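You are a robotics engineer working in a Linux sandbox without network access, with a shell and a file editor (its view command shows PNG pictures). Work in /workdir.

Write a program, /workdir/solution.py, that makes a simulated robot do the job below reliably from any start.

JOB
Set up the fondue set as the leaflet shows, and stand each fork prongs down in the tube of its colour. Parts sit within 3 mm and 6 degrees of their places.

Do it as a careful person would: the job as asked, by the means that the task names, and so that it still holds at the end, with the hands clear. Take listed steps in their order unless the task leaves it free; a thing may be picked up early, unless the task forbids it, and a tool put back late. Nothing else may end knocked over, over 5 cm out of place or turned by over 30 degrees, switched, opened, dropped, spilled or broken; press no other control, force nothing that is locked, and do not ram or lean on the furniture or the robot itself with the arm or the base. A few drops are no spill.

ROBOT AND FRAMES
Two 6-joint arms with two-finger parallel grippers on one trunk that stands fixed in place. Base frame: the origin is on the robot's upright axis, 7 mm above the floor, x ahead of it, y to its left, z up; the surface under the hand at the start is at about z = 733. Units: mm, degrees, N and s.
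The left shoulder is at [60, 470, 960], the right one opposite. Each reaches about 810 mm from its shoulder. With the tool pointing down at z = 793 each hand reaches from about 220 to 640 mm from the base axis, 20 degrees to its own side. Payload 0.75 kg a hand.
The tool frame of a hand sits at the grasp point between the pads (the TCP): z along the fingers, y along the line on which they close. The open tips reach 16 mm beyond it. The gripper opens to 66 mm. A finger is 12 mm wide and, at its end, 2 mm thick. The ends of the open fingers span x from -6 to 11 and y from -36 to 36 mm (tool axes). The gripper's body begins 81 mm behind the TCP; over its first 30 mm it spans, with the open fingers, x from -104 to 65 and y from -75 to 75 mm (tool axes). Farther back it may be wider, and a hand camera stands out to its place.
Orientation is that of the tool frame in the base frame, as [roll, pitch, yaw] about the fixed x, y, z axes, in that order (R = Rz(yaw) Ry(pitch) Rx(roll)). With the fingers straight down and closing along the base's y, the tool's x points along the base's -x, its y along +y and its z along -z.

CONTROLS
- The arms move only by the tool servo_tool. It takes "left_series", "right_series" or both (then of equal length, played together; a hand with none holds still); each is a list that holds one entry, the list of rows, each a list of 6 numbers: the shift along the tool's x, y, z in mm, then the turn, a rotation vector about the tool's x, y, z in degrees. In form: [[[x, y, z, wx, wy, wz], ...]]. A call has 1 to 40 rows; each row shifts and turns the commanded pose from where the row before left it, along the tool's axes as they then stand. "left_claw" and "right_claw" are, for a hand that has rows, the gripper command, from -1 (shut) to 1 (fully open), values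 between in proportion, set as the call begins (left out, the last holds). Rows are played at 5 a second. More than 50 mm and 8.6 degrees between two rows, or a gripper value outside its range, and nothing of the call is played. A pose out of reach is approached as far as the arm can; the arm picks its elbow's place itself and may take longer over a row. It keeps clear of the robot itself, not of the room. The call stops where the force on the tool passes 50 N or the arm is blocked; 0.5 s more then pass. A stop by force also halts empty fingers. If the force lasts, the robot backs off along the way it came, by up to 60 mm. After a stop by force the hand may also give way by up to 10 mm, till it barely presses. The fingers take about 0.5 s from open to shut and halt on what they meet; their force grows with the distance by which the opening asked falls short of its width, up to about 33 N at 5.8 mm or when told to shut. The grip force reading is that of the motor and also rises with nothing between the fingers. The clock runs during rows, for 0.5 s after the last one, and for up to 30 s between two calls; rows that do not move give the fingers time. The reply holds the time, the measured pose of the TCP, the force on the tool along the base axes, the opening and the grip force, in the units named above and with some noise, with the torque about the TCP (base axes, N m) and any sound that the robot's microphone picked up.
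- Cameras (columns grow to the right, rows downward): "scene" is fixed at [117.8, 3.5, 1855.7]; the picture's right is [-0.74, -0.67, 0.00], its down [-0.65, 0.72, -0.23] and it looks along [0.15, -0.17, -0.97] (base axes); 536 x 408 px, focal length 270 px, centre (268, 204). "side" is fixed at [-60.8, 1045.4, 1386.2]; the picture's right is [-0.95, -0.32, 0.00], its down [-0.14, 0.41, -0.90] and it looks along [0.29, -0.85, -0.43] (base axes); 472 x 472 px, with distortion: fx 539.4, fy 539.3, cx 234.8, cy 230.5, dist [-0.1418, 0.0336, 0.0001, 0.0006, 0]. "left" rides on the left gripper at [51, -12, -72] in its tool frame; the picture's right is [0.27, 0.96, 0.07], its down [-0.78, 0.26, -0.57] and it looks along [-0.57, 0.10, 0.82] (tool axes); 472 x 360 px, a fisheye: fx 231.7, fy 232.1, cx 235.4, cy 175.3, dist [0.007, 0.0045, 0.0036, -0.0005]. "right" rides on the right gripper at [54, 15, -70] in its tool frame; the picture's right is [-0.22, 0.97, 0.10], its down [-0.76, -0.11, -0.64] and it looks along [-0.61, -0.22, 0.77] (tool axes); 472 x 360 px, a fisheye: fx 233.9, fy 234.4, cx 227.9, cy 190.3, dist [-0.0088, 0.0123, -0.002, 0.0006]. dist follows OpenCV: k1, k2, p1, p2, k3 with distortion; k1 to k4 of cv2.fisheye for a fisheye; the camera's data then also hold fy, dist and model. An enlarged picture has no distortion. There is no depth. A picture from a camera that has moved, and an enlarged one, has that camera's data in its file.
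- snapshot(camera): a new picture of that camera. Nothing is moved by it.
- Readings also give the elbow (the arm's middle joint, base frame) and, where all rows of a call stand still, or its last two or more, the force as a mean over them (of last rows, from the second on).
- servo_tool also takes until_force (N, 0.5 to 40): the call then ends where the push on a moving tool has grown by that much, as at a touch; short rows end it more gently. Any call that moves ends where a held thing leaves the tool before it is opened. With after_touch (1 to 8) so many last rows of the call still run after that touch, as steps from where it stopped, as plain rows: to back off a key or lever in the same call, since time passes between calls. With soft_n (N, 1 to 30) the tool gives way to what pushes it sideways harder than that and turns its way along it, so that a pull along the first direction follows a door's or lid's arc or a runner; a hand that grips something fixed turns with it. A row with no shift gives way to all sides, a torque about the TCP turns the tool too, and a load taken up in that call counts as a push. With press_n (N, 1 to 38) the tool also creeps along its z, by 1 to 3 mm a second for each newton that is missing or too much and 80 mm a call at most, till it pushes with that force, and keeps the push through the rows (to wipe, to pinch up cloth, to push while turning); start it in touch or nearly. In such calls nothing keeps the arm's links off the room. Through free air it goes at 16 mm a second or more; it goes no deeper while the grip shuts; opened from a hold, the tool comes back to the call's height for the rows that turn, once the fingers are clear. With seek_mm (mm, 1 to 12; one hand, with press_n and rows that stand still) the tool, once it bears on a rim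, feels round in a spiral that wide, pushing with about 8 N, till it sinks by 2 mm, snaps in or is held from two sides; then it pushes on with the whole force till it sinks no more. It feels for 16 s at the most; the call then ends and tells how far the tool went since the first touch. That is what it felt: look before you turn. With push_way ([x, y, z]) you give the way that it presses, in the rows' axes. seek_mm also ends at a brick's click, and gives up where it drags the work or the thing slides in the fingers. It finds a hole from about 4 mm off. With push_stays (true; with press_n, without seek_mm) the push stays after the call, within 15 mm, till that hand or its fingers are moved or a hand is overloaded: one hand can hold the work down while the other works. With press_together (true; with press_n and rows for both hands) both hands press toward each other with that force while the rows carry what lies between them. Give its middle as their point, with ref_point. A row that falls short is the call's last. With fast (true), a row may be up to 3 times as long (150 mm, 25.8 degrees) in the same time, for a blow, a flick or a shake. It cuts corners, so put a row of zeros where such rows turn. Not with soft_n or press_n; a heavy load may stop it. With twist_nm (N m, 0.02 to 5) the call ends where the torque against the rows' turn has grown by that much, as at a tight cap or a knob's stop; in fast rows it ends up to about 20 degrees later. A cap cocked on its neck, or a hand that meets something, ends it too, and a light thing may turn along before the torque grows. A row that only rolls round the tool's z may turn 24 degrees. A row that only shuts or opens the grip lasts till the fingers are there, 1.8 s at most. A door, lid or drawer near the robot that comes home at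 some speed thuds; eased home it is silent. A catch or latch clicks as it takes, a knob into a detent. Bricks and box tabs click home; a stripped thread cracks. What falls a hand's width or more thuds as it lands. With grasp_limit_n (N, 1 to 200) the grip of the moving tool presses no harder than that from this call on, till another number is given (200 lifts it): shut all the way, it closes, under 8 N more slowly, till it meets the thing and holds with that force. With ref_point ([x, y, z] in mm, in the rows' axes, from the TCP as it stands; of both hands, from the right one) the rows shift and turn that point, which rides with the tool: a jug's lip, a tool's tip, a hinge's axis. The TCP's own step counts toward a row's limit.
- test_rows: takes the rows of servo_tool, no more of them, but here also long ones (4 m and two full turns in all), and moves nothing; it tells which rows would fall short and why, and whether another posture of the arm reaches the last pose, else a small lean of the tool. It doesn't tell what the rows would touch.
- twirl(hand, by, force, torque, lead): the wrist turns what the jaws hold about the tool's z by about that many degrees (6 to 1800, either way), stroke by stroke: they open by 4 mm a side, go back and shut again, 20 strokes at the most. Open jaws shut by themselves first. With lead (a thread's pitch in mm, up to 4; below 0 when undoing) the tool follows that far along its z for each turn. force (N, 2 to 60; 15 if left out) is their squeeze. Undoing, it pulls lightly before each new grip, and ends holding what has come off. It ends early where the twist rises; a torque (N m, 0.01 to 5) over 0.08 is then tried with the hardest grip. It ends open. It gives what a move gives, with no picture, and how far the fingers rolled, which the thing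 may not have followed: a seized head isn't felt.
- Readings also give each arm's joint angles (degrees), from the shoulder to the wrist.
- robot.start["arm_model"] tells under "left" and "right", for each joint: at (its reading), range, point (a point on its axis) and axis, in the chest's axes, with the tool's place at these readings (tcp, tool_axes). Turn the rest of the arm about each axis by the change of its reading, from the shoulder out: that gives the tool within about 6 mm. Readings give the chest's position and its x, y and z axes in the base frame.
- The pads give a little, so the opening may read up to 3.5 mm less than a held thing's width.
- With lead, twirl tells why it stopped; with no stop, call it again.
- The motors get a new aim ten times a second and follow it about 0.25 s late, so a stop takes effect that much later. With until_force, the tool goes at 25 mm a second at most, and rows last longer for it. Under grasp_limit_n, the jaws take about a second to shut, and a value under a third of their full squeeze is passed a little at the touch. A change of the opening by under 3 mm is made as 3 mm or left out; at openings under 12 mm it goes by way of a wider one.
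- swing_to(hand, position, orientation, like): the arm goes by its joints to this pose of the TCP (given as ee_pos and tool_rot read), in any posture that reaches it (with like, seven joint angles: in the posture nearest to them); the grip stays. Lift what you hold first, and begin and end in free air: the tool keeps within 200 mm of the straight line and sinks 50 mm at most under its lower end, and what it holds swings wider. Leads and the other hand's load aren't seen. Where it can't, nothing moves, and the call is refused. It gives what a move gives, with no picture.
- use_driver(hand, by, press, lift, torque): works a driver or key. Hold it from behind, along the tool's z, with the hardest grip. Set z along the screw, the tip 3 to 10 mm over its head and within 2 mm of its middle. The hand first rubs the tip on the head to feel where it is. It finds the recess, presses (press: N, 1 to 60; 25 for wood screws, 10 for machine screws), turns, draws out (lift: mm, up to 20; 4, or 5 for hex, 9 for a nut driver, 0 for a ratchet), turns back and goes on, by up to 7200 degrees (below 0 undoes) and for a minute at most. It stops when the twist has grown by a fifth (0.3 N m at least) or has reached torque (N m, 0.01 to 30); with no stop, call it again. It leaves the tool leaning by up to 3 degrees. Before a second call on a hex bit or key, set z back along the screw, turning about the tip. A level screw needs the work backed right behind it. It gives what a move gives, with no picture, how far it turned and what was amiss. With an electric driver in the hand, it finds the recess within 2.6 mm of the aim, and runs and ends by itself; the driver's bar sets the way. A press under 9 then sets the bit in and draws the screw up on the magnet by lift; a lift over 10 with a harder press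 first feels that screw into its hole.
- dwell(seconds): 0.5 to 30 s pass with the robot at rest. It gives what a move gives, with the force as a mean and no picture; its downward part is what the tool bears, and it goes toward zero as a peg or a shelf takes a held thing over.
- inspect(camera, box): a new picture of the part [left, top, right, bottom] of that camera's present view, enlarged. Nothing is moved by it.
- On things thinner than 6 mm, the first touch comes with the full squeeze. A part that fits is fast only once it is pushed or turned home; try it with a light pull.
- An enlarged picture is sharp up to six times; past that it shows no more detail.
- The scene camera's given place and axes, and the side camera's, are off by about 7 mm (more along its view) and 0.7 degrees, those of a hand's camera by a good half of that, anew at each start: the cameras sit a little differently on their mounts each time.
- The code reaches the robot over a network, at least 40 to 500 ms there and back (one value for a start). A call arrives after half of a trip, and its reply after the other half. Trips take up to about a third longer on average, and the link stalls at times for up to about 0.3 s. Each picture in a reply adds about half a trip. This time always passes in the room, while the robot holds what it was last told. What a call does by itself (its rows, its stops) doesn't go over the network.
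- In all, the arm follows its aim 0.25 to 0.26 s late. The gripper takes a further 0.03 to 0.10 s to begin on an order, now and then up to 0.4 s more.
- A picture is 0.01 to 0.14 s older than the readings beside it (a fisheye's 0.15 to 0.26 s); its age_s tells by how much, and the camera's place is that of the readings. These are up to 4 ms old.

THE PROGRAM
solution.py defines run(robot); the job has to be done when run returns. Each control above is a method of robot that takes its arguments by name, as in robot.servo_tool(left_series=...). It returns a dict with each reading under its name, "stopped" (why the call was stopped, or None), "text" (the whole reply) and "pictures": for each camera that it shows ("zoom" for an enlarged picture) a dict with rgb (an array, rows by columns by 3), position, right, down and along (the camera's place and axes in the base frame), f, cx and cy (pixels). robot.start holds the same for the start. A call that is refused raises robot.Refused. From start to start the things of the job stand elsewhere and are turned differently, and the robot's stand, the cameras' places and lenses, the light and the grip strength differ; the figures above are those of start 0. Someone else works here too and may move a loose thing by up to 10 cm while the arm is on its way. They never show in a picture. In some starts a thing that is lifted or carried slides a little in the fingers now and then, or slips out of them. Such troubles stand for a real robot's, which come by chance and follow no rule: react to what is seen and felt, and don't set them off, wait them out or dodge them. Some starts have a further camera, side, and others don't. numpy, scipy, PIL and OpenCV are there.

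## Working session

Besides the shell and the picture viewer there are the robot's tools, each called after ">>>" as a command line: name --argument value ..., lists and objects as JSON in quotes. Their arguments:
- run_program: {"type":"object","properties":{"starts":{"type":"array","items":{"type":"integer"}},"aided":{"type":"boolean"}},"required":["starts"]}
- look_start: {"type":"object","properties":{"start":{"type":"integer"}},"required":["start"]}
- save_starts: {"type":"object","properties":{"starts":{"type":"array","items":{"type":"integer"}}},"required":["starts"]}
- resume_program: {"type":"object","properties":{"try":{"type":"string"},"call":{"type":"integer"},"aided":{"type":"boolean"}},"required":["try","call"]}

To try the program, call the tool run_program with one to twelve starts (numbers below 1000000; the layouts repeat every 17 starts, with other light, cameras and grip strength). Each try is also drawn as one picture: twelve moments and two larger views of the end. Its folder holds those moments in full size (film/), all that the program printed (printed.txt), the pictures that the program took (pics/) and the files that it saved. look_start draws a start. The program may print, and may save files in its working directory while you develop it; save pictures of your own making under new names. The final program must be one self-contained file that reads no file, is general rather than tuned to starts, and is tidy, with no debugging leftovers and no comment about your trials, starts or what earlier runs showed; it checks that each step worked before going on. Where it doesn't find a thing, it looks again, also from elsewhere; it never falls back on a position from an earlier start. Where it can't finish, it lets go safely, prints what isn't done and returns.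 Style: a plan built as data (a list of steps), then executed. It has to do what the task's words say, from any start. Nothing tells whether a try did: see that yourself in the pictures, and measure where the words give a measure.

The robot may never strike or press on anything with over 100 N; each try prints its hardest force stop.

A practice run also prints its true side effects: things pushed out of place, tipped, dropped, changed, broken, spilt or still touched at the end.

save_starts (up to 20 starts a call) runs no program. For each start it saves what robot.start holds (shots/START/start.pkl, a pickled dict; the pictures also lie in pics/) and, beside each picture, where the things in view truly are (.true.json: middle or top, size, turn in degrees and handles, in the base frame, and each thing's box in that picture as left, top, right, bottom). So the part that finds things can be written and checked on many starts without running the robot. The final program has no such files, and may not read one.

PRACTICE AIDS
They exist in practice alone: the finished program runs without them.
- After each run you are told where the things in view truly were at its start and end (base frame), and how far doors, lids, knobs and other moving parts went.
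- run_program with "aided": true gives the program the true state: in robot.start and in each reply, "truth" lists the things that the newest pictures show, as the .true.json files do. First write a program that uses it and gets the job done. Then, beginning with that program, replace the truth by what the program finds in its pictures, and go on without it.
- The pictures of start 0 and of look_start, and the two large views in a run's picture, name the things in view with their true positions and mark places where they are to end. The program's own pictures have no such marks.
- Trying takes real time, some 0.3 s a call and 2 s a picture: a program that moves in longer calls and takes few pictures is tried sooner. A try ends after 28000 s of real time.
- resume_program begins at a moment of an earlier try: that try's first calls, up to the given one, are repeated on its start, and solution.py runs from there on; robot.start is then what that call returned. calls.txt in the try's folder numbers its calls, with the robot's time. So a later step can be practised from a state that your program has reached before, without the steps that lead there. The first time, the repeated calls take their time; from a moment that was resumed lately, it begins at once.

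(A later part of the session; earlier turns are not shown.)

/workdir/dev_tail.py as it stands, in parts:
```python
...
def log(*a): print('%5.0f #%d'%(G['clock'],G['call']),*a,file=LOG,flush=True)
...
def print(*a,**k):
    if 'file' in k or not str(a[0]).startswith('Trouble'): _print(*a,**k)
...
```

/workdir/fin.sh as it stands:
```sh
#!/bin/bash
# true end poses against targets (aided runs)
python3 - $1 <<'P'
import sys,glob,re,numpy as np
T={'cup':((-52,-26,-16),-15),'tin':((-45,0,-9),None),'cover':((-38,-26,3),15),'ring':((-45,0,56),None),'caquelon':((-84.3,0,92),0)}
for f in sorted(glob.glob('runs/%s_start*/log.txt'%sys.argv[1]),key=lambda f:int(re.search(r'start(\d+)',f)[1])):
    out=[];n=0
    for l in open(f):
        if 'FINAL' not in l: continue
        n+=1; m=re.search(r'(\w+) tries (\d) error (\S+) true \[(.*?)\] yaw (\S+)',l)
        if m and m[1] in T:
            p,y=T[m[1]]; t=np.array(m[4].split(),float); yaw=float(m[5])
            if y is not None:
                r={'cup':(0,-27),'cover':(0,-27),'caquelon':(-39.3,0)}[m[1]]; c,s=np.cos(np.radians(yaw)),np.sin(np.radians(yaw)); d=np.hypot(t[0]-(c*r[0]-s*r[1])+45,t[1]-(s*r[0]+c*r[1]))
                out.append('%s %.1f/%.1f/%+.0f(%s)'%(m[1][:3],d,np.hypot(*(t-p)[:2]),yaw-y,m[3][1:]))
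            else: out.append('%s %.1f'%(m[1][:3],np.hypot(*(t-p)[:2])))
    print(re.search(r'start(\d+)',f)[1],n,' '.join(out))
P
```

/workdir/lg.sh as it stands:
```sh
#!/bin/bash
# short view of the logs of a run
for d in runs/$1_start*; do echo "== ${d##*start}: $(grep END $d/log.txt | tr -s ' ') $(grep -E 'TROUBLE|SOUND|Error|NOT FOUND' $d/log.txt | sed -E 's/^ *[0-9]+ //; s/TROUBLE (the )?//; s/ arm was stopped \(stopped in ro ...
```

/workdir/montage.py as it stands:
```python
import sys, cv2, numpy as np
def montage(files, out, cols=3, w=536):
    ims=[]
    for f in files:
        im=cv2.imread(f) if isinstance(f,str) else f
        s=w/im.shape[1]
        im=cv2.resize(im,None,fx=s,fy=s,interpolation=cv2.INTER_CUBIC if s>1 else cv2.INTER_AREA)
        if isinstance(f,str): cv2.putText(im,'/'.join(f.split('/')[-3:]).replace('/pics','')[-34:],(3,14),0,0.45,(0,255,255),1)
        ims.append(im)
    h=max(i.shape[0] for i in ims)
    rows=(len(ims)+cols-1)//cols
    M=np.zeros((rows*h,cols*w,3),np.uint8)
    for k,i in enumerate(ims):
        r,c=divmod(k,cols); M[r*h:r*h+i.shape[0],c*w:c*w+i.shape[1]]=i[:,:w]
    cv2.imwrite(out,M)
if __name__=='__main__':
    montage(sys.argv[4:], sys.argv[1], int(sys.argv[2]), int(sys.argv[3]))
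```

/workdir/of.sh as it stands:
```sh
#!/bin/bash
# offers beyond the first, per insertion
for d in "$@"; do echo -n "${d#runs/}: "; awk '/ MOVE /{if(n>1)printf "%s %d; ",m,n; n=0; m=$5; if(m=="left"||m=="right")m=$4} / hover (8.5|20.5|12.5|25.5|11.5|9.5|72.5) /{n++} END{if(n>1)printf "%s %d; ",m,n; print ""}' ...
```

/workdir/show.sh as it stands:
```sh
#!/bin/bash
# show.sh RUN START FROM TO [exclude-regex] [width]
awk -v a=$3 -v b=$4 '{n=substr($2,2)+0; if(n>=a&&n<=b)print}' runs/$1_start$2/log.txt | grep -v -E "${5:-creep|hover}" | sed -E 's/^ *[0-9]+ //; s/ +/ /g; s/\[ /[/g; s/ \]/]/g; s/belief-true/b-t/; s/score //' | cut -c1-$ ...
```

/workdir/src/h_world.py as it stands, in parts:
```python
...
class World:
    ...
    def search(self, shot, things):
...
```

>>> run_program --starts '[95,96,97,98,99,100,101,105,107,109]' --aided true

```text
start 95: the program ran to its end; ended at 2091 s after 1112 calls; force stops 0; side effects: none; picture: runs/055_start95/film.png
truly, at the start (base frame, mm): slate slab middle [589.0, -117.0, 780.0], turned -91.0 degrees; burner cup middle [346.0, -156.0, 747.0], turned 173.0 degrees; fuel paste tin middle [451.0, -310.0, 750.0], turned -51.0 degrees; burner cover middle [358.0, -29.0, 744.0], turned 57.0 degrees; stove leg middle [467.0, -402.0, 786.0], turned -102.0 degrees; stove leg middle [468.0, -444.0, 786.0], turned 35.0 degrees; stove leg middle [469.0, -486.0, 786.0], turned 162.0 degrees; iron ring middle [623.0, 125.0, 751.0], turned 100.0 degrees; small caquelon middle [716.0, -427.0, 770.0], turned 2.0 degrees; long fork middle [424.0, 169.0, 742.0], turned -101.0 degrees; long fork middle [396.0, 185.0, 742.0], turned -95.0 degrees; long fork middle [282.0, 171.0, 742.0], turned -87.0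 degrees; long fork middle [333.0, 225.0, 742.0], turned -73.0 degrees; leg block middle [468.0, -444.0, 749.0], turned -89.0 degrees
truly, at the end (base frame, mm): slate slab middle [589.0, -117.0, 780.0], turned -91.0 degrees; burner cup middle [565.0, -64.0, 764.0], turned -106.0 degrees; fuel paste tin middle [591.0, -72.0, 771.0], turned -7.0 degrees; burner cover middle [565.0, -78.0, 783.0], turned -75.0 degrees; stove leg middle [656.0, -73.0, 798.0], turned -15.0 degrees; stove leg middle [558.0, -14.0, 798.0], turned 119.0 degrees; stove leg middle [556.0, -129.0, 798.0], turned -129.0 degrees; iron ring middle [590.0, -72.0, 836.0], turned 29.0 degrees; small caquelon middle [591.0, -32.0, 872.0], turned -91.0 degrees; long fork middle [652.0, -230.0, 856.0], turned 164.0 degrees; long fork middle [521.0, -227.0, 856.0], turned 148.0 degrees; long fork middle [613.0, -230.0, 856.0], turned -90.0 degrees; long fork middle [562.0, -230.0, 856.0], turned -91.0 degrees
The fondue set is set up.

start 96: the program ran to its end; ended at 1708 s after 1180 calls; force stops 0; side effects: none; picture: runs/055_start96/film.png
truly, at the start (base frame, mm): slate slab middle [603.0, -80.0, 782.0], turned -89.0 degrees; burner cup middle [427.0, -173.0, 749.0], turned 102.0 degrees; fuel paste tin middle [283.0, -184.0, 752.0], turned -94.0 degrees; burner cover middle [373.0, -43.0, 746.0], turned -12.0 degrees; stove leg middle [371.0, -355.0, 788.0], turned -54.0 degrees; stove leg middle [389.0, -393.0, 788.0], turned 44.0 degrees; stove leg middle [408.0, -430.0, 788.0], turned 103.0 degrees; iron ring middle [548.0, 250.0, 753.0], turned -65.0 degrees; small caquelon middle [583.0, -382.0, 772.0], turned 50.0 degrees; long fork middle [366.0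, 249.0, 744.0], turned -98.0 degrees; long fork middle [268.0, 284.0, 744.0], turned 96.0 degrees; long fork middle [309.0, 263.0, 744.0], turned -81.0 degrees; long fork middle [422.0, 274.0, 744.0], turned 93.0 degrees; leg block middle [389.0, -393.0, 751.0], turned -64.0 degrees; wooden rest middle [551.0, 252.0, 744.0], turned -85.0 degrees
truly, at the end (base frame, mm): slate slab middle [603.0, -80.0, 782.0], turned -89.0 degrees; burner cup middle [577.0, -28.0, 766.0], turned -107.0 degrees; fuel paste tin middle [603.0, -35.0, 773.0], turned 71.0 degrees; burner cover middle [578.0, -42.0, 785.0], turned -75.0 degrees; stove leg middle [668.0, -35.0, 800.0], turned 58.0 degrees; stove leg middle [568.0, 22.0, 800.0], turned 153.0 degrees; stove leg middle [570.0, -93.0, 800.0], turned -162.0 degrees; iron ring middle [602.0, -36.0, 838.0], turned -90.0 degrees; small caquelon middle [602.0, 5.0, 874.0], turned -89.0 degrees; long fork middle [675.0, -194.0, 858.0], turned 166.0 degrees; long fork middle [536.0, -197.0, 858.0], turned 151.0 degrees; long fork middle [631.0, -193.0, 857.0], turned -102.0 degrees; long fork middle [575.0, -193.0, 857.0], turned -88.0 degrees
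The fondue set is set up.

start 97: the program ran to its end; ended at 1626 s after 955 calls; force stops 0; side effects: none; picture: runs/055_start97/film.png
truly, at the start (base frame, mm): slate slab middle [593.0, -117.0, 782.0], turned -89.0 degrees; burner cup middle [368.0, -137.0, 749.0], turned 144.0 degrees; fuel paste tin middle [352.0, -282.0, 752.0], turned 106.0 degrees; burner cover middle [357.0, 0.0, 746.0], turned -82.0 degrees; stove leg middle [389.0, -476.0, 788.0], turned -102.0 degrees; stove leg middle [363.0, -509.0, 788.0], turned -85.0 degrees; stove leg middle [336.0, -542.0, 788.0], turned -9.0 degrees; iron ring middle [547.0, 158.0, 753.0], turned 125.0 degrees; small caquelon middle [565.0, -406.0, 772.0], turned -179.0 degrees; long fork middle [360.0, 208.0, 744.0], turned -94.0 degrees; long fork middle [407.0, 202.0, 744.0], turned -89.0 degrees; long fork middle [325.0, 198.0, 744.0], turned -89.0 degrees; long fork middle [445.0, 208.0, 744.0], turned -93.0 degrees; wooden rest middle [547.0, 160.0, 744.0], turned -78.0 degrees
truly, at the end (base frame, mm): slate slab middle [593.0, -117.0, 782.0], turned -89.0 degrees; burner cup middle [566.0, -65.0, 766.0], turned -104.0 degrees; fuel paste tin middle [592.0, -71.0, 773.0], turned -119.0 degrees; burner cover middle [567.0, -79.0, 785.0], turned -74.0 degrees; stove leg middle [560.0, -130.0, 800.0], turned -136.0 degrees; stove leg middle [558.0, -16.0, 800.0], turned -141.0 degrees; stove leg middle [658.0, -70.0, 800.0], turned -28.0 degrees; iron ring middle [592.0, -72.0, 838.0], turned 32.0 degrees; small caquelon middle [593.0, -32.0, 874.0], turned -89.0 degrees; long fork middle [665.0, -231.0, 858.0], turned -120.0 degrees; long fork middle [529.0, -236.0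, 858.0], turned -89.0 degrees; long fork middle [622.0, -229.0, 858.0], turned -103.0 degrees; long fork middle [578.0, -234.0, 858.0], turned -87.0 degrees; leg block middle [360.0, -509.0, 751.0], turned -128.0 degrees
The fondue set is set up.

start 98: the program ran to its end; ended at 1702 s after 1024 calls; force stops 0; side effects: none; picture: runs/055_start98/film.png
truly, at the start (base frame, mm): slate slab middle [582.0, -120.0, 777.0], turned -106.0 degrees; burner cup middle [412.0, -115.0, 745.0], turned 169.0 degrees; fuel paste tin middle [368.0, -243.0, 748.0], turned -42.0 degrees; burner cover middle [393.0, 47.0, 741.0], turned -18.0 degrees; stove leg middle [395.0, -330.0, 783.0], turned 54.0 degrees; stove leg middle [396.0, -372.0, 783.0], turned -57.0 degrees; stove leg middle [397.0, -414.0, 783.0], turned -91.0 degrees; iron ring middle [646.0, 162.0, 748.0], turned -82.0 degrees; small caquelon middle [557.0, -469.0, 767.0], turned 16.0 degrees; long fork middle [406.0, 301.0, 740.0], turned -105.0 degrees; long fork middle [529.0, 265.0, 740.0], turned 86.0 degrees; long fork middle [473.0, 239.0, 740.0], turned 77.0 degrees; long fork middle [362.0, 266.0, 740.0], turned -94.0 degrees; leg block middle [396.0, -372.0, 746.0], turned -89.0 degrees; wooden rest middle [644.0, 161.0, 740.0], turned -93.0 degrees
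truly, at the end (base frame, mm): slate slab middle [582.0, -120.0, 777.0], turned -106.0 degrees; burner cup middle [572.0, -63.0, 762.0], turned -122.0 degrees; fuel paste tin middle [594.0, -78.0, 769.0], turned 32.0 degrees; burner cover middle [567.0, -77.0, 780.0], turned -90.0 degrees; stove leg middle [658.0, -95.0, 795.0], turned 114.0 degrees; stove leg middle [578.0, -13.0, 795.0], turned 45.0 degrees; stove leg middle [547.0, -123.0, 795.0], turned -137.0 degrees; iron ring middle [594.0, -77.0, 833.0], turned -106.0 degrees; small caquelon middle [605.0, -39.0, 869.0], turned -106.0 degrees; long fork middle [618.0, -246.0, 853.0], turned -89.0 degrees; long fork middle [484.0, -205.0, 853.0], turned 135.0 degrees; long fork middle [569.0, -238.0, 853.0], turned -92.0 degrees; long fork middle [530.0, -221.0, 853.0], turned 149.0 degrees
The fondue set is set up.

start 99: the program ran to its end; ended at 1641 s after 965 calls; force stops 0; side effects: none; picture: runs/055_start99/film.png
truly, at the start (base frame, mm): slate slab middle [538.0, -55.0, 783.0], turned -168.0 degrees; burner cup middle [604.0, -226.0, 751.0], turned 100.0 degrees; fuel paste tin middle [336.0, -102.0, 754.0], turned 27.0 degrees; burner cover middle [277.0, 15.0, 747.0], turned 6.0 degrees; stove leg middle [353.0, -265.0, 789.0], turned -135.0 degrees; stove leg middle [345.0, -307.0, 789.0], turned -33.0 degrees; stove leg middle [338.0, -348.0, 789.0], turned 62.0 degrees; iron ring middle [502.0, 176.0, 754.0], turned -84.0 degrees; small caquelon middle [610.0, -434.0, 773.0], turned 125.0 degrees; long fork middle [301.0, 237.0, 746.0], turned -102.0 degrees; long fork middle [392.0, 216.0, 746.0], turned -85.0 degrees; long fork middle [338.0, 117.0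, 746.0], turned -95.0 degrees; long fork middle [216.0, 209.0, 746.0], turned -93.0 degrees; leg block middle [345.0, -307.0, 752.0], turned -100.0 degrees; wooden rest middle [498.0, 179.0, 746.0], turned -92.0 degrees
truly, at the end (base frame, mm): slate slab middle [537.0, -56.0, 783.0], turned -168.0 degrees; burner cup middle [584.0, -20.0, 768.0], turned 176.0 degrees; fuel paste tin middle [582.0, -47.0, 775.0], turned 53.0 degrees; burner cover middle [569.0, -23.0, 786.0], turned -153.0 degrees; stove leg middle [518.0, -27.0, 801.0], turned 173.0 degrees; stove leg middle [595.0, -112.0, 801.0], turned -104.0 degrees; stove leg middle [630.0, -3.0, 801.0], turned -50.0 degrees; iron ring middle [581.0, -48.0, 839.0], turned 72.0 degrees; small caquelon middle [620.0, -39.0, 875.0], turned -168.0 degrees; long fork middle [440.0, -143.0, 859.0], turned -77.0 degrees; long fork middle [420.0, -17.0, 859.0], turned 70.0 degrees; long fork middle [429.0, -102.0, 859.0], turned -62.0 degrees; long fork middle [423.0, -62.0, 859.0], turned 175.0 degrees
The fondue set is set up.

start 100: the program ran to its end; ended at 1854 s after 1035 calls; force stops 0; side effects: none; picture: runs/055_start100/film.png
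truly, at the start (base frame, mm): slate slab middle [555.0, -43.0, 776.0], turned -91.0 degrees; burner cup middle [342.0, 144.0, 743.0], turned 178.0 degrees; fuel paste tin middle [376.0, -203.0, 746.0], turned 168.0 degrees; burner cover middle [417.0, -18.0, 740.0], turned 172.0 degrees; stove leg middle [405.0, -338.0, 782.0], turned 23.0 degrees; stove leg middle [407.0, -380.0, 782.0], turned 87.0 degrees; stove leg middle [409.0, -422.0, 782.0], turned 108.0 degrees; iron ring middle [570.0, 290.0, 747.0], turned 135.0 degrees; small caquelon middle [603.0, -341.0, 766.0], turned -116.0 degrees; long fork middle [278.0, 357.0, 739.0], turned 98.0 degrees; long fork middle [429.0, 370.0, 739.0], turned 89.0 degrees; long fork middle [390.0, 303.0, 739.0], turned 100.0 degrees; long fork middle [359.0, 326.0, 739.0], turned 99.0 degrees; leg block middle [407.0, -380.0, 745.0], turned -87.0 degrees; wooden rest middle [572.0, 286.0, 738.0], turned -46.0 degrees
truly, at the end (base frame, mm): slate slab middle [557.0, -44.0, 776.0], turned -91.0 degrees; burner cup middle [532.0, 9.0, 760.0], turned -105.0 degrees; fuel paste tin middle [558.0, 1.0, 767.0], turned -118.0 degrees; burner cover middle [531.0, -6.0, 779.0], turned -76.0 degrees; stove leg middle [624.0, 0.0, 794.0], turned 138.0 degrees; stove leg middle [526.0, 59.0, 794.0], turned -158.0 degrees; stove leg middle [524.0, -56.0, 794.0], turned 76.0 degrees; iron ring middle [559.0, 0.0, 832.0], turned 149.0 degrees; small caquelon middle [560.0, 40.0, 868.0], turned -92.0 degrees; long fork middle [625.0, -158.0, 852.0], turned -103.0 degrees; long fork middle [493.0, -158.0, 852.0], turned 149.0 degrees; long fork middle [579.0, -151.0, 852.0], turned -91.0 degrees; long fork middle [532.0,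 -161.0, 852.0], turned -79.0 degrees
The fondue set is set up.

start 101: the program ran to its end; ended at 2107 s after 1265 calls; force stops 0; side effects: none; picture: runs/055_start101/film.png
truly, at the start (base frame, mm): slate slab middle [549.0, -128.0, 781.0], turned -108.0 degrees; burner cup middle [362.0, -114.0, 749.0], turned -102.0 degrees; fuel paste tin middle [321.0, -301.0, 752.0], turned -157.0 degrees; burner cover middle [378.0, 32.0, 745.0], turned 105.0 degrees; stove leg middle [337.0, -377.0, 787.0], turned -7.0 degrees; stove leg middle [332.0, -419.0, 787.0], turned 129.0 degrees; stove leg middle [327.0, -461.0, 787.0], turned -21.0 degrees; iron ring middle [617.0, 174.0, 752.0], turned 95.0 degrees; small caquelon middle [554.0, -388.0, 771.0], turned -28.0 degrees; long fork middle [319.0, 204.0, 744.0], turned 84.0 degrees; long fork middle [350.0, 212.0, 744.0], turned -95.0 degrees; long fork middle [419.0, 212.0, 744.0], turned -85.0 degrees; long fork middle [471.0, 154.0, 744.0], turned 84.0 degrees; leg block middle [332.0, -419.0, 750.0], turned -96.0 degrees; wooden rest middle [620.0, 176.0, 744.0], turned -108.0 degrees
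truly, at the end (base frame, mm): slate slab middle [593.0, -100.0, 781.0], turned -109.0 degrees; burner cup middle [585.0, -42.0, 766.0], turned -124.0 degrees; fuel paste tin middle [607.0, -57.0, 773.0], turned -40.0 degrees; burner cover middle [580.0, -56.0, 784.0], turned -92.0 degrees; stove leg middle [557.0, -101.0, 799.0], turned -64.0 degrees; stove leg middle [594.0, 8.0, 799.0], turned 65.0 degrees; stove leg middle [669.0, -78.0, 799.0], turned -138.0 degrees; iron ring middle [606.0, -57.0, 837.0], turned 131.0 degrees; small caquelon middle [619.0, -19.0, 873.0], turned -108.0 degrees; long fork middle [625.0, -225.0, 857.0], turned -109.0 degrees; long fork middle [496.0, -182.0, 857.0], turned 147.0 degrees; long fork middle [364.0, 60.0, 744.0], turned 60.0 degrees; long fork middle [542.0, -198.0, 857.0], turned -79.0 degrees; leg block middle [333.0, -420.0, 750.0], turned -96.0 degrees
Not done: stand the green fork in its tube.

start 105: the program ran to its end; ended at 1820 s after 1260 calls; force stops 0; side effects: none; picture: runs/055_start105/film.png
truly, at the start (base frame, mm): slate slab middle [547.0, -91.0, 776.0], turned 177.0 degrees; burner cup middle [296.0, -63.0, 743.0], turned 179.0 degrees; fuel paste tin middle [285.0, -183.0, 746.0], turned -112.0 degrees; burner cover middle [326.0, 72.0, 740.0], turned 14.0 degrees; stove leg middle [269.0, -297.0, 782.0], turned 29.0 degrees; stove leg middle [276.0, -338.0, 782.0], turned 55.0 degrees; stove leg middle [283.0, -379.0, 782.0], turned -73.0 degrees; iron ring middle [542.0, 241.0, 747.0], turned -71.0 degrees; small caquelon middle [504.0, -301.0, 766.0], turned -160.0 degrees; long fork middle [246.0, 277.0, 738.0], turned -93.0 degrees; long fork middle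 [316.0, 297.0, 738.0], turned 88.0 degrees; long fork middle [403.0, 296.0, 738.0], turned 83.0 degrees; long fork middle [349.0, 297.0, 738.0], turned -95.0 degrees; leg block middle [276.0, -338.0, 745.0], turned -81.0 degrees; wooden rest middle [538.0, 238.0, 738.0], turned -92.0 degrees
truly, at the end (base frame, mm): slate slab middle [547.0, -91.0, 776.0], turned 177.0 degrees; burner cup middle [601.0, -69.0, 760.0], turned 161.0 degrees; fuel paste tin middle [593.0, -94.0, 767.0], turned 94.0 degrees; burner cover middle [588.0, -68.0, 779.0], turned -168.0 degrees; stove leg middle [652.0, -64.0, 794.0], turned -180.0 degrees; stove leg middle [537.0, -58.0, 794.0], turned -138.0 degrees; stove leg middle [588.0, -160.0, 794.0], turned 85.0 degrees; iron ring middle [593.0, -93.0, 832.0], turned 177.0 degrees; small caquelon middle [630.0, -95.0, 868.0], turned 175.0 degrees; long fork middle [435.0, -148.0, 852.0], turned -62.0 degrees; long fork middle [443.0, -20.0, 852.0], turned 70.0 degrees; long fork middle [433.0, -110.0, 852.0], turned 160.0 degrees; long fork middle [436.0, -68.0, 852.0], turned 177.0 degrees
The fondue set is set up.

start 107: the program ran to its end; ended at 1599 s after 1020 calls; force stops 0; side effects: none; picture: runs/055_start107/film.png
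truly, at the start (base frame, mm): slate slab middle [527.0, -100.0, 776.0], turned -85.0 degrees; burner cup middle [293.0, -116.0, 744.0], turned 173.0 degrees; fuel paste tin middle [357.0, -267.0, 747.0], turned -21.0 degrees; burner cover middle [324.0, 44.0, 740.0], turned 166.0 degrees; stove leg middle [356.0, -345.0, 782.0], turned -82.0 degrees; stove leg middle [327.0, -375.0, 782.0], turned -135.0 degrees; stove leg middle [298.0, -406.0, 782.0], turned -68.0 degrees; iron ring middle [562.0, 226.0, 747.0], turned -21.0 degrees; small caquelon middle [534.0, -416.0, 766.0], turned 102.0 degrees; long fork middle [428.0, 275.0, 739.0], turned -84.0 degrees; long fork middle [323.0, 244.0, 739.0], turned -100.0 degrees; long fork middle [369.0, 289.0, 739.0], turned -96.0 degrees; long fork middle [263.0, 251.0, 739.0], turned -107.0 degrees; wooden rest middle [559.0, 224.0, 739.0], turned -62.0 degrees; leg block middle [327.0, -375.0, 745.0], turned -133.0 degrees
truly, at the end (base frame, mm): slate slab middle [527.0, -100.0, 776.0], turned -85.0 degrees; burner cup middle [496.0, -50.0, 761.0], turned -101.0 degrees; fuel paste tin middle [523.0, -55.0, 768.0], turned 30.0 degrees; burner cover middle [497.0, -64.0, 779.0], turned -70.0 degrees; stove leg middle [494.0, -115.0, 794.0], turned -21.0 degrees; stove leg middle [485.0, -1.0, 794.0], turned -163.0 degrees; stove leg middle [589.0, -49.0, 794.0], turned -174.0 degrees; iron ring middle [522.0, -56.0, 832.0], turned -85.0 degrees; small caquelon middle [518.0, -16.0, 868.0], turned -83.0 degrees; long fork middle [606.0, -207.0, 852.0], turned -104.0 degrees; long fork middle [473.0, -213.0, 852.0], turned 140.0 degrees; long fork middle [554.0, -210.0, 852.0], turned -85.0 degrees; long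 fork middle [517.0, -210.0, 852.0], turned 139.0 degrees
The fondue set is set up.

start 109: the program ran to its end; ended at 1709 s after 1128 calls; force stops 0; side effects: none; picture: runs/055_start109/film.png
truly, at the start (base frame, mm): slate slab middle [634.0, -161.0, 782.0], turned -107.0 degrees; burner cup middle [452.0, -151.0, 750.0], turned -100.0 degrees; fuel paste tin middle [441.0, -282.0, 753.0], turned -127.0 degrees; burner cover middle [443.0, -8.0, 746.0], turned 160.0 degrees; stove leg middle [404.0, -379.0, 788.0], turned -172.0 degrees; stove leg middle [421.0, -418.0, 788.0], turned -131.0 degrees; stove leg middle [438.0, -456.0, 788.0], turned -89.0 degrees; iron ring middle [656.0, 147.0, 753.0], turned 92.0 degrees; small caquelon middle [594.0, -505.0, 772.0], turned 93.0 degrees; long fork middle [456.0, 189.0, 745.0], turned -103.0 degrees; long fork middle [500.0, 160.0, 745.0], turned -94.0 degrees; long fork middle [534.0, 99.0, 745.0], turned -92.0 degrees; long fork middle [412.0, 184.0, 745.0], turned -91.0 degrees; leg block middle [421.0, -418.0, 751.0], turned -67.0 degrees
truly, at the end (base frame, mm): slate slab middle [634.0, -161.0, 782.0], turned -107.0 degrees; burner cup middle [625.0, -103.0, 767.0], turned -122.0 degrees; fuel paste tin middle [647.0, -118.0, 774.0], turned -70.0 degrees; burner cover middle [622.0, -116.0, 785.0], turned -93.0 degrees; stove leg middle [711.0, -137.0, 800.0], turned -62.0 degrees; stove leg middle [633.0, -54.0, 800.0], turned -33.0 degrees; stove leg middle [599.0, -163.0, 800.0], turned -99.0 degrees; iron ring middle [648.0, -117.0, 838.0], turned 12.0 degrees; small caquelon middle [660.0, -79.0, 874.0], turned -107.0 degrees; long fork middle [668.0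, -289.0, 858.0], turned -119.0 degrees; long fork middle [534.0, -244.0, 858.0], turned 135.0 degrees; long fork middle [626.0, -275.0, 858.0], turned -106.0 degrees; long fork middle [578.0, -265.0, 858.0], turned 135.0 degrees
The fondue set is set up.
```

```bash
cd /workdir; ./fin.sh 055; ./lg.sh 055 14; ./of.sh runs/055_*; grep -l INJECT runs/055_*/log.txt
```

```text
95 12 cup 1.3/1.3/+0(.21) tin 1.2 cov 1.6/1.4/+1(.17) rin 0.2 caq 0.9/0.9/+0(.37)
96 12 cup 1.1/1.0/-3(.39) tin 0.8 cov 1.9/1.7/-1(.44) rin 1.0 caq 0.9/0.9/+0(.37)
97 12 cup 0.5/0.5/+0(.30) tin 1.0 cov 0.9/0.8/+0(.36) rin 0.2 caq 1.7/1.7/+0(.34)
98 12 cup 0.8/0.7/-1(.15) tin 1.3 cov 0.5/0.9/+1(.18) rin 0.5 caq 0.2/0.2/+0(.21)
99 12 cup 1.2/1.6/-1(.29) tin 1.1 cov 0.5/0.4/+0(.22) rin 1.3 caq 0.7/0.7/+0(.13)
100 12 cup 1.1/0.6/+1(.29) tin 0.2 cov 0.8/0.9/+0(.27) rin 1.6 caq 0.9/1.5/-1(.18)
101 11 cup 0.4/0.4/+0(.32) tin 0.8 cov 0.8/0.8/+2(.16) rin 1.7 caq 1.4/2.0/+1(.44)
105 12 cup 1.2/1.4/-1(.37) tin 1.3 cov 2.0/1.9/+0(.33) rin 1.1 caq 2.0/1.2/-2(.59)
107 12 cup 0.5/0.7/-1(.21) tin 0.2 cov 0.8/0.9/+0(.25) rin 1.3 caq 0.3/1.6/+2(.32)
109 12 cup 0.9/0.9/+0(.18) tin 0.1 cov 1.9/2.1/-1(.28) rin 1.3 caq 1.9/1.9/+0(.36)
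== 100:  1850 #1035 END real 2276 
     offers+0
== 101:  2104 #1265 END real 2487 #35 slab isn't where it was;#860 green fork isn't where it was;#875 green fork isn't where it was;#1098 green fork isn't where it was;#1109 find green fork NOT FOUND;#1115 find green fork NOT FOUND;#1122 find green fork NOT FOUND;#1129 find green fork NOT FOUND;#1136 find green fork NOT FOUND;#1143 find green fork NOT FOUND;#1150 find green fork NOT FOUND;#1150 green fork is nowhere to be seen;#1161 find green fork NOT FOUND;#1167 find green fork NOT FOUND;
   cove* 0.5/0.7;  tin 0.46  offers+-1
== 105:  1818 #1260 END real 2304 #24 right camera doesn't show the fingers;#49 right camera doesn't show the fingers;#367 fingers didn't close on the fuel tin;
   cup* 0.2/0.5; bloc 3.2/1.6; bloc 3.5/0.5;  cup 1.48 cup 0.46 caq 0.58  offers+6
== 107:  1597 #1020 END real 1962 
   cup* 0.1/1.1;   offers+0
== 109:  1707 #1128 END real 2111 
   rest 3.7/0.7;   offers+1
== 95:  2084 #1112 END real 2386 #495 right stop 6 slip;
     offers+0
== 96:  1707 #1180 END real 2184 #622 caquelon doesn't sit in the hand as it should;
   cup* 0.1/0.9;  leg 0.60  offers+1
== 97:  1624 #955 END real 2066 
   cup* 0.1/0.8;   offers+1
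== 98:  1700 #1024 END real 2081 #715 green fork isn't where it was;
     offers+0
== 99:  1637 #965 END real 2016 
   bloc 3.2/1.2;   offers+0
055_start100: 
055_start101: 
055_start105: cup 6; leg 2; 
055_start107: 
055_start109: cup 2; 
055_start95: 
055_start96: leg 2; 
055_start97: leg 2; 
055_start98: 
055_start99: 
runs/055_start105/log.txt
runs/055_start95/log.txt
runs/055_start96/log.txt
runs/055_start98/log.txt
```

```bash
cd /workdir && grep -E "MOVE |TROUBLE|DONE|SOUND|find|COLOUR" runs/055_start101/log.txt | sed -E 's/ +/ /g; s/array//' | cut -c1-150 | awk '/fork/{f=1} f' | tail -60
```

```text
 324 #200 MOVE fuel tin right cost 7.5 grasp 8 final real 444
 411 #254 DONE fuel tin error 0.46 [ 0.8 0.6 -0.7 1.3 -2.5 -44.5] true [-45.2 -0.8 35.5] yaw 69 tilt 0 belief-true [ 0.6 1. -1.2]
 428 #267 MOVE burner cover left cost 6.0 grasp 2 [353.2 19.4 745.5] real 564
 499 #303 MOVE burner cover right cost 1.8 grasp 8 final real 623
 586 #358 DONE burner cover error 0.11 [-0.1 -0.1 -1. 0. 0. 0.2] true [-37.4 -26.6 46.5] yaw 16 tilt 0 belief-true [-0.6 0.5 -1. ]
 602 #370 MOVE stove leg right cost 11.1 grasp 21 final real 753
 679 #411 DONE stove leg error 0.07 [ -0.1 -0.4 -0.8 0.1 -0. -60.7] true [-45.5 64.7 61.5] yaw -29 tilt 0 belief-true [ 0.2 0.9 -0.8]
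 695 #423 MOVE stove leg right cost 7.6 grasp 19 final real 859
 775 #462 DONE stove leg error 0.06 [ -0.1 0.4 -0.9 0. -0.1 134.9] true [-101.5 -33.9 61.5] yaw 173 tilt 0 belief-true [-1. 0.9 -0.9]
 792 #475 MOVE stove leg right cost 0.5 grasp 4 final real 968
 873 #525 DONE stove leg error 0.04 [ -0.1 -0.2 -0.5 -0.2 0. 149.1] true [ 12.7 -33.7 61.5] yaw 45 tilt 0 belief-true [-0.4 0.6 -0.5]
 887 #537 MOVE iron ring left cost 22.2 grasp 140 [438.4 -85.6 748.6] real 1097
 959 #570 MOVE iron ring right cost 10.0 grasp 57 final real 1173
 1088 #644 DONE iron ring error 0.28 [-0.4 -0.7 -0.8 -0. -0.1 -0.3] true [-45.2 -0.8 99.5] yaw -120 tilt 0 belief-true [-0.2 0.1 -0.8]
 1105 #656 MOVE caquelon right cost 14.8 grasp 5 [ 488.2 -380.6 765. ] real 1451
 1171 #691 MOVE caquelon right cost 10.8 grasp 228 final real 1505
 1275 #747 DONE caquelon error 0.43 [-0.8 -0.9 0. -0. -0.1 0.5] true [-85.1 -1.8 135.5] yaw 1 tilt 0 belief-true [-0.1 0.5 -0.1]
 1290 #759 MOVE blue fork right cost 4.2 grasp 0 final real 1669
 1379 #806 DONE blue fork error 0.22 [ 2.1 -0.3 0.1 -2.7 -3.5 -3.2] true [107.8 71. 119.5] yaw 1 tilt 4 belief-true [ 0.1 -0.3 -0.1]
 1394 #818 MOVE green fork left cost 4.3 grasp 5 [368.2 69.4 742.9] real 1802
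 1466 #856 MOVE green fork right cost 0.2 grasp 3 final real 1863
 1474 #860 TROUBLE the green fork isn't where it was
 1483 #871 MOVE green fork right cost 1.2 grasp 2 final real 1885
 1497 #875 TROUBLE the green fork isn't where it was
 1506 #886 find green fork (([368. , 70. , 743.1]), 90, 'true [ -76.7 -268.6 6.5] yaw 169 tilt 90 belief-true [-2.3 1.1 -1.3]')
 1506 #886 MOVE yellow fork left cost 5.0 grasp 7 [443.2 94.4 743.1] real 1918
 1574 #922 MOVE yellow fork right cost 0.7 grasp 1 final real 1974
 1661 #976 DONE yellow fork error 0.30 [ 0.9 -1.3 1.2 -5.9 -1.2 17.5] true [109.3 -16.3 119.5] yaw 30 tilt 5 belief-true [0.1 3.3 0.7]
 1676 #988 find green fork (([368. , 70. , 743.3]), 90, 'true [ -76.7 -268.6 6.5] yaw 169 tilt 90 belief-true [-2.2 1.1 -1. ]')
 1676 #988 MOVE red fork left cost 4.4 grasp 16 [318.2 144.4 743.2] real 2111
 1744 #1020 MOVE red fork right cost 0.4 grasp 2 final real 2162
 1837 #1082 DONE red fork error 0.08 [ -0.8 -1. 0.1 1. -1.5 -103.8] true [109.1 -65. 119.5] yaw -104 tilt 1 belief-true [-1.1 -0.1 -0. ]
 1853 #1094 find green fork (([367.9, 69.9, 743.2]), 90, 'true [ -76.7 -268.6 6.5] yaw 169 tilt 90 belief-true [-2.1 1.1 -1.1]')
 1853 #1094 MOVE green fork right cost 0.8 grasp 3 final real 2278
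 1869 #1098 TROUBLE the green fork isn't where it was
 1877 #1109 find green fork NOT FOUND
 1890 #1115 find green fork NOT FOUND
 1902 #1122 find green fork NOT FOUND
 1912 #1129 find green fork NOT FOUND
 1922 #1136 find green fork NOT FOUND
 1932 #1143 find green fork NOT FOUND
 1945 #1150 find green fork NOT FOUND
 1945 #1150 TROUBLE the green fork is nowhere to be seen
 1953 #1161 find green fork NOT FOUND
 1965 #1167 find green fork NOT FOUND
 1977 #1174 find green fork NOT FOUND
 1988 #1181 find green fork NOT FOUND
 1998 #1188 find green fork NOT FOUND
 2008 #1195 find green fork NOT FOUND
 2021 #1202 find green fork NOT FOUND
 2021 #1202 TROUBLE the green fork is nowhere to be seen
 2029 #1213 find green fork NOT FOUND
 2041 #1219 find green fork NOT FOUND
 2054 #1226 find green fork NOT FOUND
 2065 #1233 find green fork NOT FOUND
 2074 #1240 find green fork NOT FOUND
 2084 #1247 find green fork NOT FOUND
 2097 #1254 find green fork NOT FOUND
 2097 #1254 TROUBLE the green fork is nowhere to be seen
 2104 #1265 find green fork NOT FOUND
```

```bash
cd /workdir && ./show.sh 055 101 818 886 "creep|hover|straight|travel" 170 | grep -v survey; ./show.sh 055 101 1094 1109 "creep|hover|straight|travel|survey" 170; grep -h "COLOUR" runs/05[345]_*/log.txt | wc -l; python montage.py /tmp/m.png 4 390 $(grep -E "#(85[0-9]|860|87[0-5]|109[5-8]) .* pic .* green" runs/055_start101/log.txt | awk '{printf "runs/055_start101/o%03d.jpg ",$4}')
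```

```text
#818 MOVE green fork left cost 4.3 grasp 5 [368.2 69.4 742.9] real 1802
#822 pic 213 green fork 0.67 len 140 d [-0.3 0.5 -1.5 0.1 -0.1 0.] 
#822 pic 214 green fork 0.61 len 219 d [0.6 -0. 0. 0. -0.2 -0.1] 
#822 green fork tilt 90.1 true [-238.4 -266.1 6.5] yaw 24 tilt 90 b-t [-2.7 1.7 -1.6]
#827 pic 215 green fork 0.55 len 231 d [0.2 -0.3 -0.1 0.1 0. -0.] 
#827 pic 216 green fork 0.75 len 120 d [0.3 -0. 0.3 -0. 0. 0.] 
#827 green fork tilt 90.1 true [-238.4 -266.1 6.5] yaw 24 tilt 90 b-t [-2.7 1.6 -1.4]
#829 sink [0.4 -0.4 0.5]
#830 grip 0 -> 11.1 32.5
#834 pic 217 green fork 0.77 len 189 d [0.5 0.1 0.3 -0. -0. 0.3] 
#834 pic 218 green fork 0.91 len 89 d [2.5 -0.5 -0.2 -0.3 -1.1 -0.4] 
#834 green fork tilt 91.6 true [-238.4 -262.9 56.5] yaw -97 tilt 90 b-t [-1.5 1.8 1.] inhand [-154.5 -0.8 8.5] sd [1.7 0.5 0.2]
#838 pic 219 green fork 0.91 len 89 d [0.6 0. -0. -0. -0.4 -0.2] 
#838 pic 220 green fork 0.57 len 202 d [-2.9 0.5 0.1 0.3 1.8 0.] 
#838 green fork tilt 88.4 true [-73.9 -270.8 38.5] yaw -179 tilt 88 b-t [-2.5 0.8 -0.6] inhand [-154.5 0.2 13.2] sd [0.4 0.4 0.3]
#849 sink [0.2 0.2 1.]
#850 grip 23.1 -> 23.1 0.0
#854 pic 221 green fork 0.60 len 158 d [0.8 -0.1 -0. 0. 0.3 0.2] 
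#854 pic 222 green fork 0.43 len 262 d [-0.3 0.2 -0. 0.1 -0.2 -0.3] 
#854 green fork tilt 89.9 true [-76.7 -268.6 6.5] yaw 169 tilt 90 b-t [-2.1 1.4 -0.9]
#854 REGAIN left [-0.1 0.8 -1. 0.1 0.8 -0.2 -0.1 -0. 0.5 0. 0.1 -0.]
#856 MOVE green fork right cost 0.2 grasp 3 final real 1863
#859 pic 223 green fork 0.38 len 347 d [-0.4 0.1 -0.2 0.1 -0.1 0.] MISS
#859 green fork tilt 89.9 true [-76.7 -268.6 6.5] yaw 169 tilt 90 b-t [-2.1 1.4 -0.9]
#860 pic 224 green fork 0.36 len 346 d [-0.5 0. -0.2 0.1 -0.1 0.] MISS
#860 green fork tilt 89.9 true [-76.7 -268.6 6.5] yaw 169 tilt 90 b-t [-2.1 1.4 -0.9]
#860 TROUBLE the green fork isn't where it was
#871 MOVE green fork right cost 1.2 grasp 2 final real 1885
#874 pic 226 green fork 0.36 len 303 d [-0.6 -0.4 -0.7 -0.1 -0.1 -0.1] MISS
#874 green fork tilt 89.9 true [-76.7 -268.6 6.5] yaw 169 tilt 90 b-t [-2.1 1.4 -0.9]
#875 pic 227 green fork 0.37 len 312 d [-0.6 -0.1 -0.7 0.1 -0.2 -0.1] MISS
#875 green fork tilt 89.9 true [-76.7 -268.6 6.5] yaw 169 tilt 90 b-t [-2.1 1.4 -0.9]
#875 TROUBLE the green fork isn't where it was
#886 find green fork (array([368. , 70. , 743.1]), 90, 'true [-76.7 -268.6 6.5] yaw 169 tilt 90 b-t [-2.3 1.1 -1.3]')
#886 MOVE yellow fork left cost 5.0 grasp 7 [443.2 94.4 743.1] real 1918
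#1094 find green fork (array([367.9, 69.9, 743.2]), 90, 'true [-76.7 -268.6 6.5] yaw 169 tilt 90 b-t [-2.1 1.1 -1.1]')
#1094 MOVE green fork right cost 0.8 grasp 3 final real 2278
#1097 pic 278 green fork 0.35 len 339 d [-0.5 -0. -0.2 0.2 0.1 0.] MISS
#1097 green fork tilt 90.0 true [-76.7 -268.6 6.5] yaw 169 tilt 90 b-t [-2.1 1.1 -1.1]
#1098 pic 279 green fork 0.37 len 339 d [-0.6 0. -0.2 0.2 0.1 0.] MISS
#1098 green fork tilt 90.0 true [-76.7 -268.6 6.5] yaw 169 tilt 90 b-t [-2.1 1.1 -1.1]
#1098 TROUBLE the green fork isn't where it was
#1109 find green fork NOT FOUND
44
```

View /tmp/m.png

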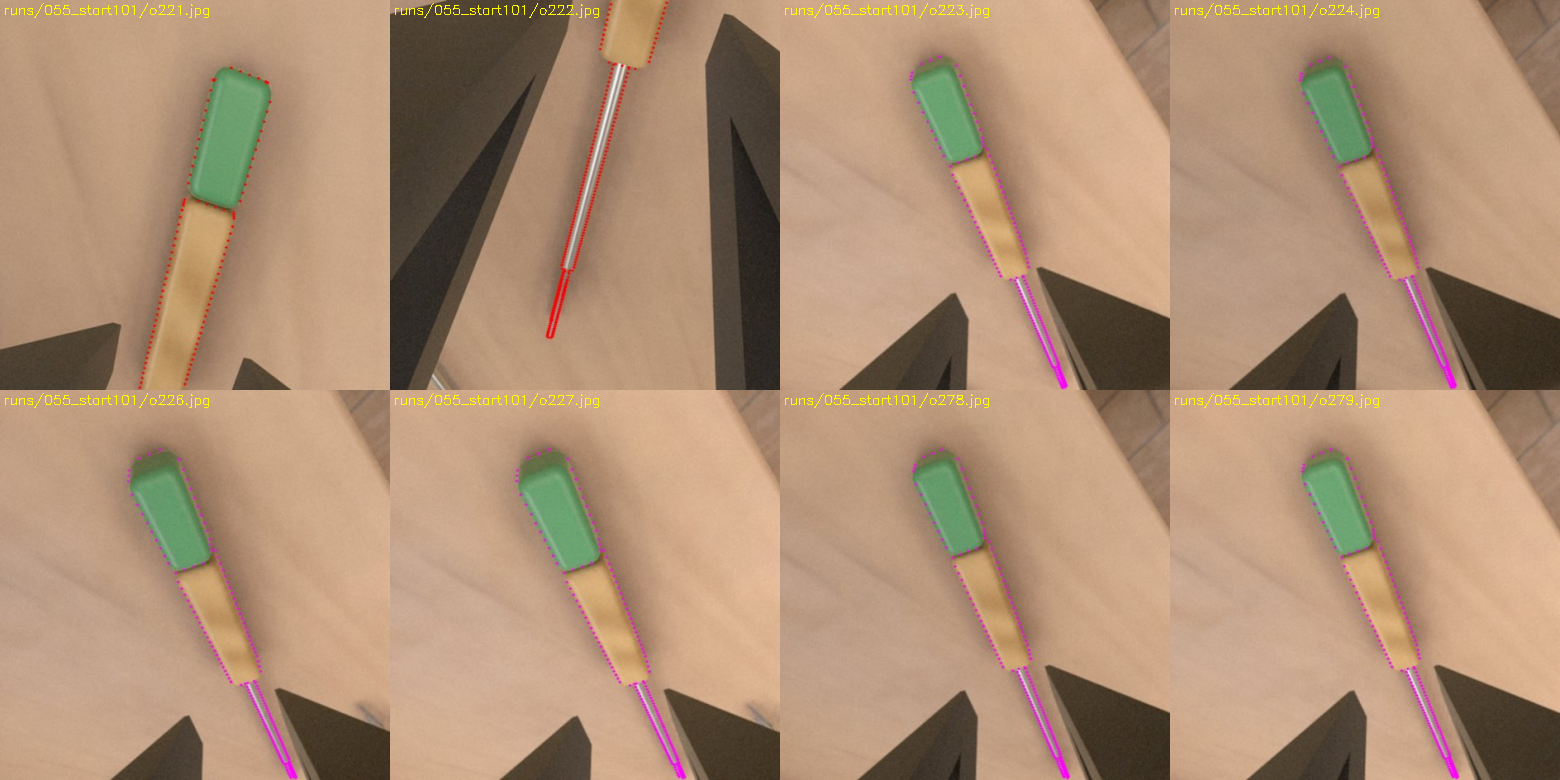

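```bash
cd /workdir && cat > t_sc.py <<'E'
import glob,re,sys,numpy as np,collections
D=collections.defaultdict(list)
for f in sorted(sum((glob.glob('runs/%s_start*/log.txt'%r) for r in sys.argv[1:]),[])):
    phase=None; sc=collections.defaultdict(list)
    for l in open(f):
        m=re.search(r'#(\d+) MOVE (.*?) (left|right) cost',l)
        if m: phase='loose'; name=m[2]; sc.clear(); continue
        if 'grip 0' in l: phase='held'
        elif ' grip ' in l and phase=='held': phase='after'
        elif ' DONE ' in l or 'TROUBLE' in l: phase=None
        m=re.search(r'pic \d+ (.*?) score (\S+) len (\d+)',l)
        if m and int(m[3])>=40: sc[m[1]].append(float(m[2]))
        m=re.search(r'#(\d+) +(.*?) tilt \S+ true .* belief-true \[(.*?)\]',l)
        if m:
            if phase and m[2]==name and sc[name]:
                e=np.abs(np.array(m[3].split(),float)).max(); D[name.split()[-1],phase,bool(e<4.5)].append((max(sc[name]),f[5:-8].replace('_start','/'),m[1]))
            sc.clear()
for k in sorted(D):
    v=sorted(D[k]); s=[x[0] for x in v]
    if k[2]: print(k[:2],len(v),np.percentile(s,[1,5,50]).round(2),' '.join('%.2f@%s#%s'%x for x in v[:4]))
    else: print('    wrong',k[:2],len(v),np.round(s[::max(1,len(s)//10)],2))
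E
python t_sc.py 04[1-5] 05[3-5]; cat src/f_top.py | sed -n '/^COLOURS/,$p' | grep -n -A14 "def chroma\|^COLOURS" | head -40
```

```text
('caquelon', 'after') 160 [0.42 0.46 0.64] 0.34@053/80#741 0.42@053/71#643 0.42@055/105#921 0.42@055/96#759
    wrong ('caquelon', 'held') 10 [0.09 0.09 0.47 0.53 0.61 0.62 0.62 0.65 0.67 0.67]
('caquelon', 'held') 723 [0.38 0.46 0.6 ] 0.18@053/81#549 0.36@053/80#730 0.36@055/96#618 0.36@055/96#622
    wrong ('caquelon', 'loose') 8 [0.   0.01 0.01 0.01 0.01 0.01 0.01 0.02]
('caquelon', 'loose') 194 [0.54 0.57 0.68] 0.52@042/56#685 0.54@042/52#550 0.54@042/56#680 0.55@041/47#637
('cover', 'after') 164 [0.64 0.66 0.77] 0.57@055/95#244 0.63@042/56#352 0.64@054/89#233 0.64@054/93#261
('cover', 'held') 734 [0.61 0.64 0.75] 0.57@041/48#287 0.57@042/56#328 0.59@055/95#239 0.60@042/56#329
    wrong ('cover', 'loose') 6 [0.01 0.01 0.01 0.01 0.01 0.01]
('cover', 'loose') 200 [0.67 0.7  0.79] 0.65@054/90#194 0.67@053/75#357 0.67@053/75#362 0.67@053/79#228
    wrong ('cup', 'after') 1 [0.61]
('cup', 'after') 146 [0.52 0.55 0.69] 0.50@055/97#105 0.52@054/89#115 0.53@041/47#125 0.53@042/56#195
    wrong ('cup', 'held') 10 [0.49 0.67 0.68 0.7  0.7  0.7  0.73 0.83 0.84 0.85]
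('cup', 'held') 679 [0.51 0.55 0.69] 0.47@053/79#77 0.49@042/53#122 0.49@042/53#142 0.49@042/55#83
    wrong ('cup', 'loose') 16 [0.01 0.01 0.01 0.02 0.02 0.02 0.03 0.04 0.05 0.05 0.06 0.08 0.42 0.45
 0.69 0.72]
('cup', 'loose') 156 [0.51 0.56 0.7 ] 0.42@053/79#65 0.49@055/101#133 0.53@041/44#75 0.53@053/79#70
    wrong ('fork', 'after') 36 [0.   0.08 0.13 0.26 0.42 0.7  0.75 0.8  0.83 0.87 0.94 0.99]
('fork', 'after') 581 [0.39 0.51 0.71] 0.00@045/65#1116 0.13@054/87#929 0.15@053/70#940 0.37@045/61#829
    wrong ('fork', 'held') 27 [0.37 0.72 0.76 0.78 0.78 0.79 0.8  0.8  0.82 0.82 0.83 0.85 0.88 0.98]
('fork', 'held') 2105 [0.38 0.51 0.79] 0.24@042/55#636 0.26@055/109#787 0.27@053/75#2269 0.29@055/109#793
    wrong ('fork', 'loose') 36 [0.   0.   0.   0.01 0.08 0.11 0.14 0.21 0.29 0.31 0.6  0.69]
('fork', 'loose') 823 [0.38 0.46 0.64] 0.35@055/101#1097 0.35@055/96#981 0.36@055/101#860 0.36@055/101#874
    wrong ('leg', 'after') 27 [0.06 0.1  0.48 0.51 0.66 0.67 0.68 0.69 0.7  0.71 0.72 0.73 0.78 0.79]
('leg', 'after') 376 [0.45 0.5  0.72] 0.12@054/92#370 0.40@045/53#329 0.43@042/61#359 0.45@042/53#389
    wrong ('leg', 'held') 27 [0.43 0.48 0.53 0.57 0.63 0.65 0.67 0.67 0.69 0.69 0.7  0.74 0.77 0.78]
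('leg', 'held') 1518 [0.47 0.52 0.73] 0.39@054/75#538 0.41@045/53#311 0.41@055/96#316 0.43@053/75#508
    wrong ('leg', 'loose') 4 [0.77 0.81 0.82 0.83]
('leg', 'loose') 404 [0.69 0.71 0.78] 0.68@053/79#352 0.68@054/94#307 0.68@054/94#362 0.68@054/94#414
('ring', 'after') 206 [0.63 0.65 0.78] 0.56@054/94#548 0.60@055/96#582 0.63@042/56#664 0.63@054/75#826
('ring', 'held') 1011 [0.54 0.55 0.75] 0.51@053/75#2025 0.52@053/75#1877 0.53@053/75#872 0.54@042/61#544
    wrong ('ring', 'loose') 1 [0.07]
('ring', 'loose') 304 [0.67 0.7  0.81] 0.45@041/46#528 0.47@041/46#522 0.66@053/75#1229 0.67@042/56#612
('tin', 'after') 132 [0.5  0.51 0.72] 0.45@045/53#163 0.50@042/61#169 0.50@045/61#252 0.50@053/75#210
    wrong ('tin', 'held') 2 [0.7  0.79]
('tin', 'held') 596 [0.42 0.48 0.72] 0.40@042/53#179 0.40@042/53#207 0.40@054/75#201 0.40@054/84#153
    wrong ('tin', 'loose') 6 [0.   0.   0.   0.   0.79 0.81]
('tin', 'loose') 132 [0.59 0.62 0.76] 0.57@042/55#137 0.58@045/53#121 0.60@053/72#134 0.61@042/55#133
```

```bash
cd /workdir && grep -h -A22 "^COLOURS" src/*.py | head -34; grep -h "COLOUR" runs/05[345]_*/log.txt | sed -E 's/ +/ /g' | awk '{print $4,$5,$6,$8,$9,$NF}' | sort | awk '{printf "%s; ",$0}' | cut -c1-1500; echo; ./show.sh 055 105 85 135 "creep|hover|straight|travel|survey|slab" 130 | head -24
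```

```text
COLOURS = {"red": (0.74, 0.5), "yellow": (0.04, 0.76), "green": (-0.45, 0.12), "blue": (-0.29, -0.52)}
blue False 0.52 0.95 10 hand; blue False 0.53 0.91 10 hand; blue False 0.69 0.83 10 hand; blue False 0.69 0.86 10 hand; blue True 0.00 0.59 10 top; blue True 0.00 0.59 10 top; blue True 0.00 0.59 10 top; blue True 0.00 0.60 10 top; blue True 0.00 0.61 10 top; blue True 0.00 0.61 10 top; green False 0.63 0.84 10 hand; green False 0.63 0.84 10 hand; green False 0.64 0.53 10 hand; green False 0.64 0.53 10 hand; green False 0.68 0.89 10 hand; green True 0.00 0.44 10 top; green True 0.00 0.58 10 top; green True 0.00 0.58 10 top; green True 0.00 0.58 10 top; green True 0.00 0.58 10 top; green True 0.00 0.59 10 hand; green True 0.00 0.59 10 top; green True 0.00 0.59 10 top; green True 0.00 0.59 10 top; green True 0.00 0.59 10 top; green True 0.00 0.59 10 top; green True 0.00 0.59 10 top; green True 0.00 0.59 10 top; green True 0.00 0.59 10 top; green True 0.00 0.59 10 top; green True 0.00 0.59 10 top; green True 0.00 0.59 10 top; green True 0.00 0.60 10 top; green True 0.00 0.60 10 top; green True 0.00 0.60 10 top; green True 0.00 0.60 10 top; green True 0.00 0.60 10 top; green True 0.00 0.60 10 top; green True 0.00 0.60 10 top; green True 0.00 0.60 10 top; green True 0.00 0.60 10 top; red True 0.04 0.64 10 top; red True 0.04 0.64 10 top; red True 0.04 0.65 10 top; 

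#87 grip 30 -> 30.0 0.1
#90 grip 42 -> 42.0 0.0
#93 grip 54 -> 54.0 0.1
#95 mount [-1.9 -1.2 -1.4 0.4 -0.2 -0.1]
#96 grip 66.0 -> 65.9 0.0
#104 calib left off [-1.1 -0.2 0.1 2.3 0.2 -2.2] base [-0.1 -3.7 2. 0. 0. -0.] cam [-1.9 -1.7 -1.2 0.1 -0.2 -0.2] sd [0.1 0.1 0.2 
#117 MOVE burner cup right cost 7.7 grasp 4 [308.9 -82.4 745.3] real 304
#120 pic 10 burner cup 0.42 len 329 d [-8.3 -1.9 2.4 -0.2 -0.1 1.3] 
#120 burner cup tilt 0.1 true [252.1 -14.8 10.5] yaw 2 tilt 0 b-t [-5.8 -0.5 2.6]
#128 pic 11 burner cup 0.45 len 251 d [0.4 -0.1 1.2 -0.1 0.1 -0.3] 
#128 burner cup tilt 0.2 true [252.1 -14.8 10.5] yaw 2 tilt 0 b-t [-5.3 -0.4 2.9]
#131 sink [-0.3 -1.2 -1.]
#132 grip 0 -> 11.0 32.8
```

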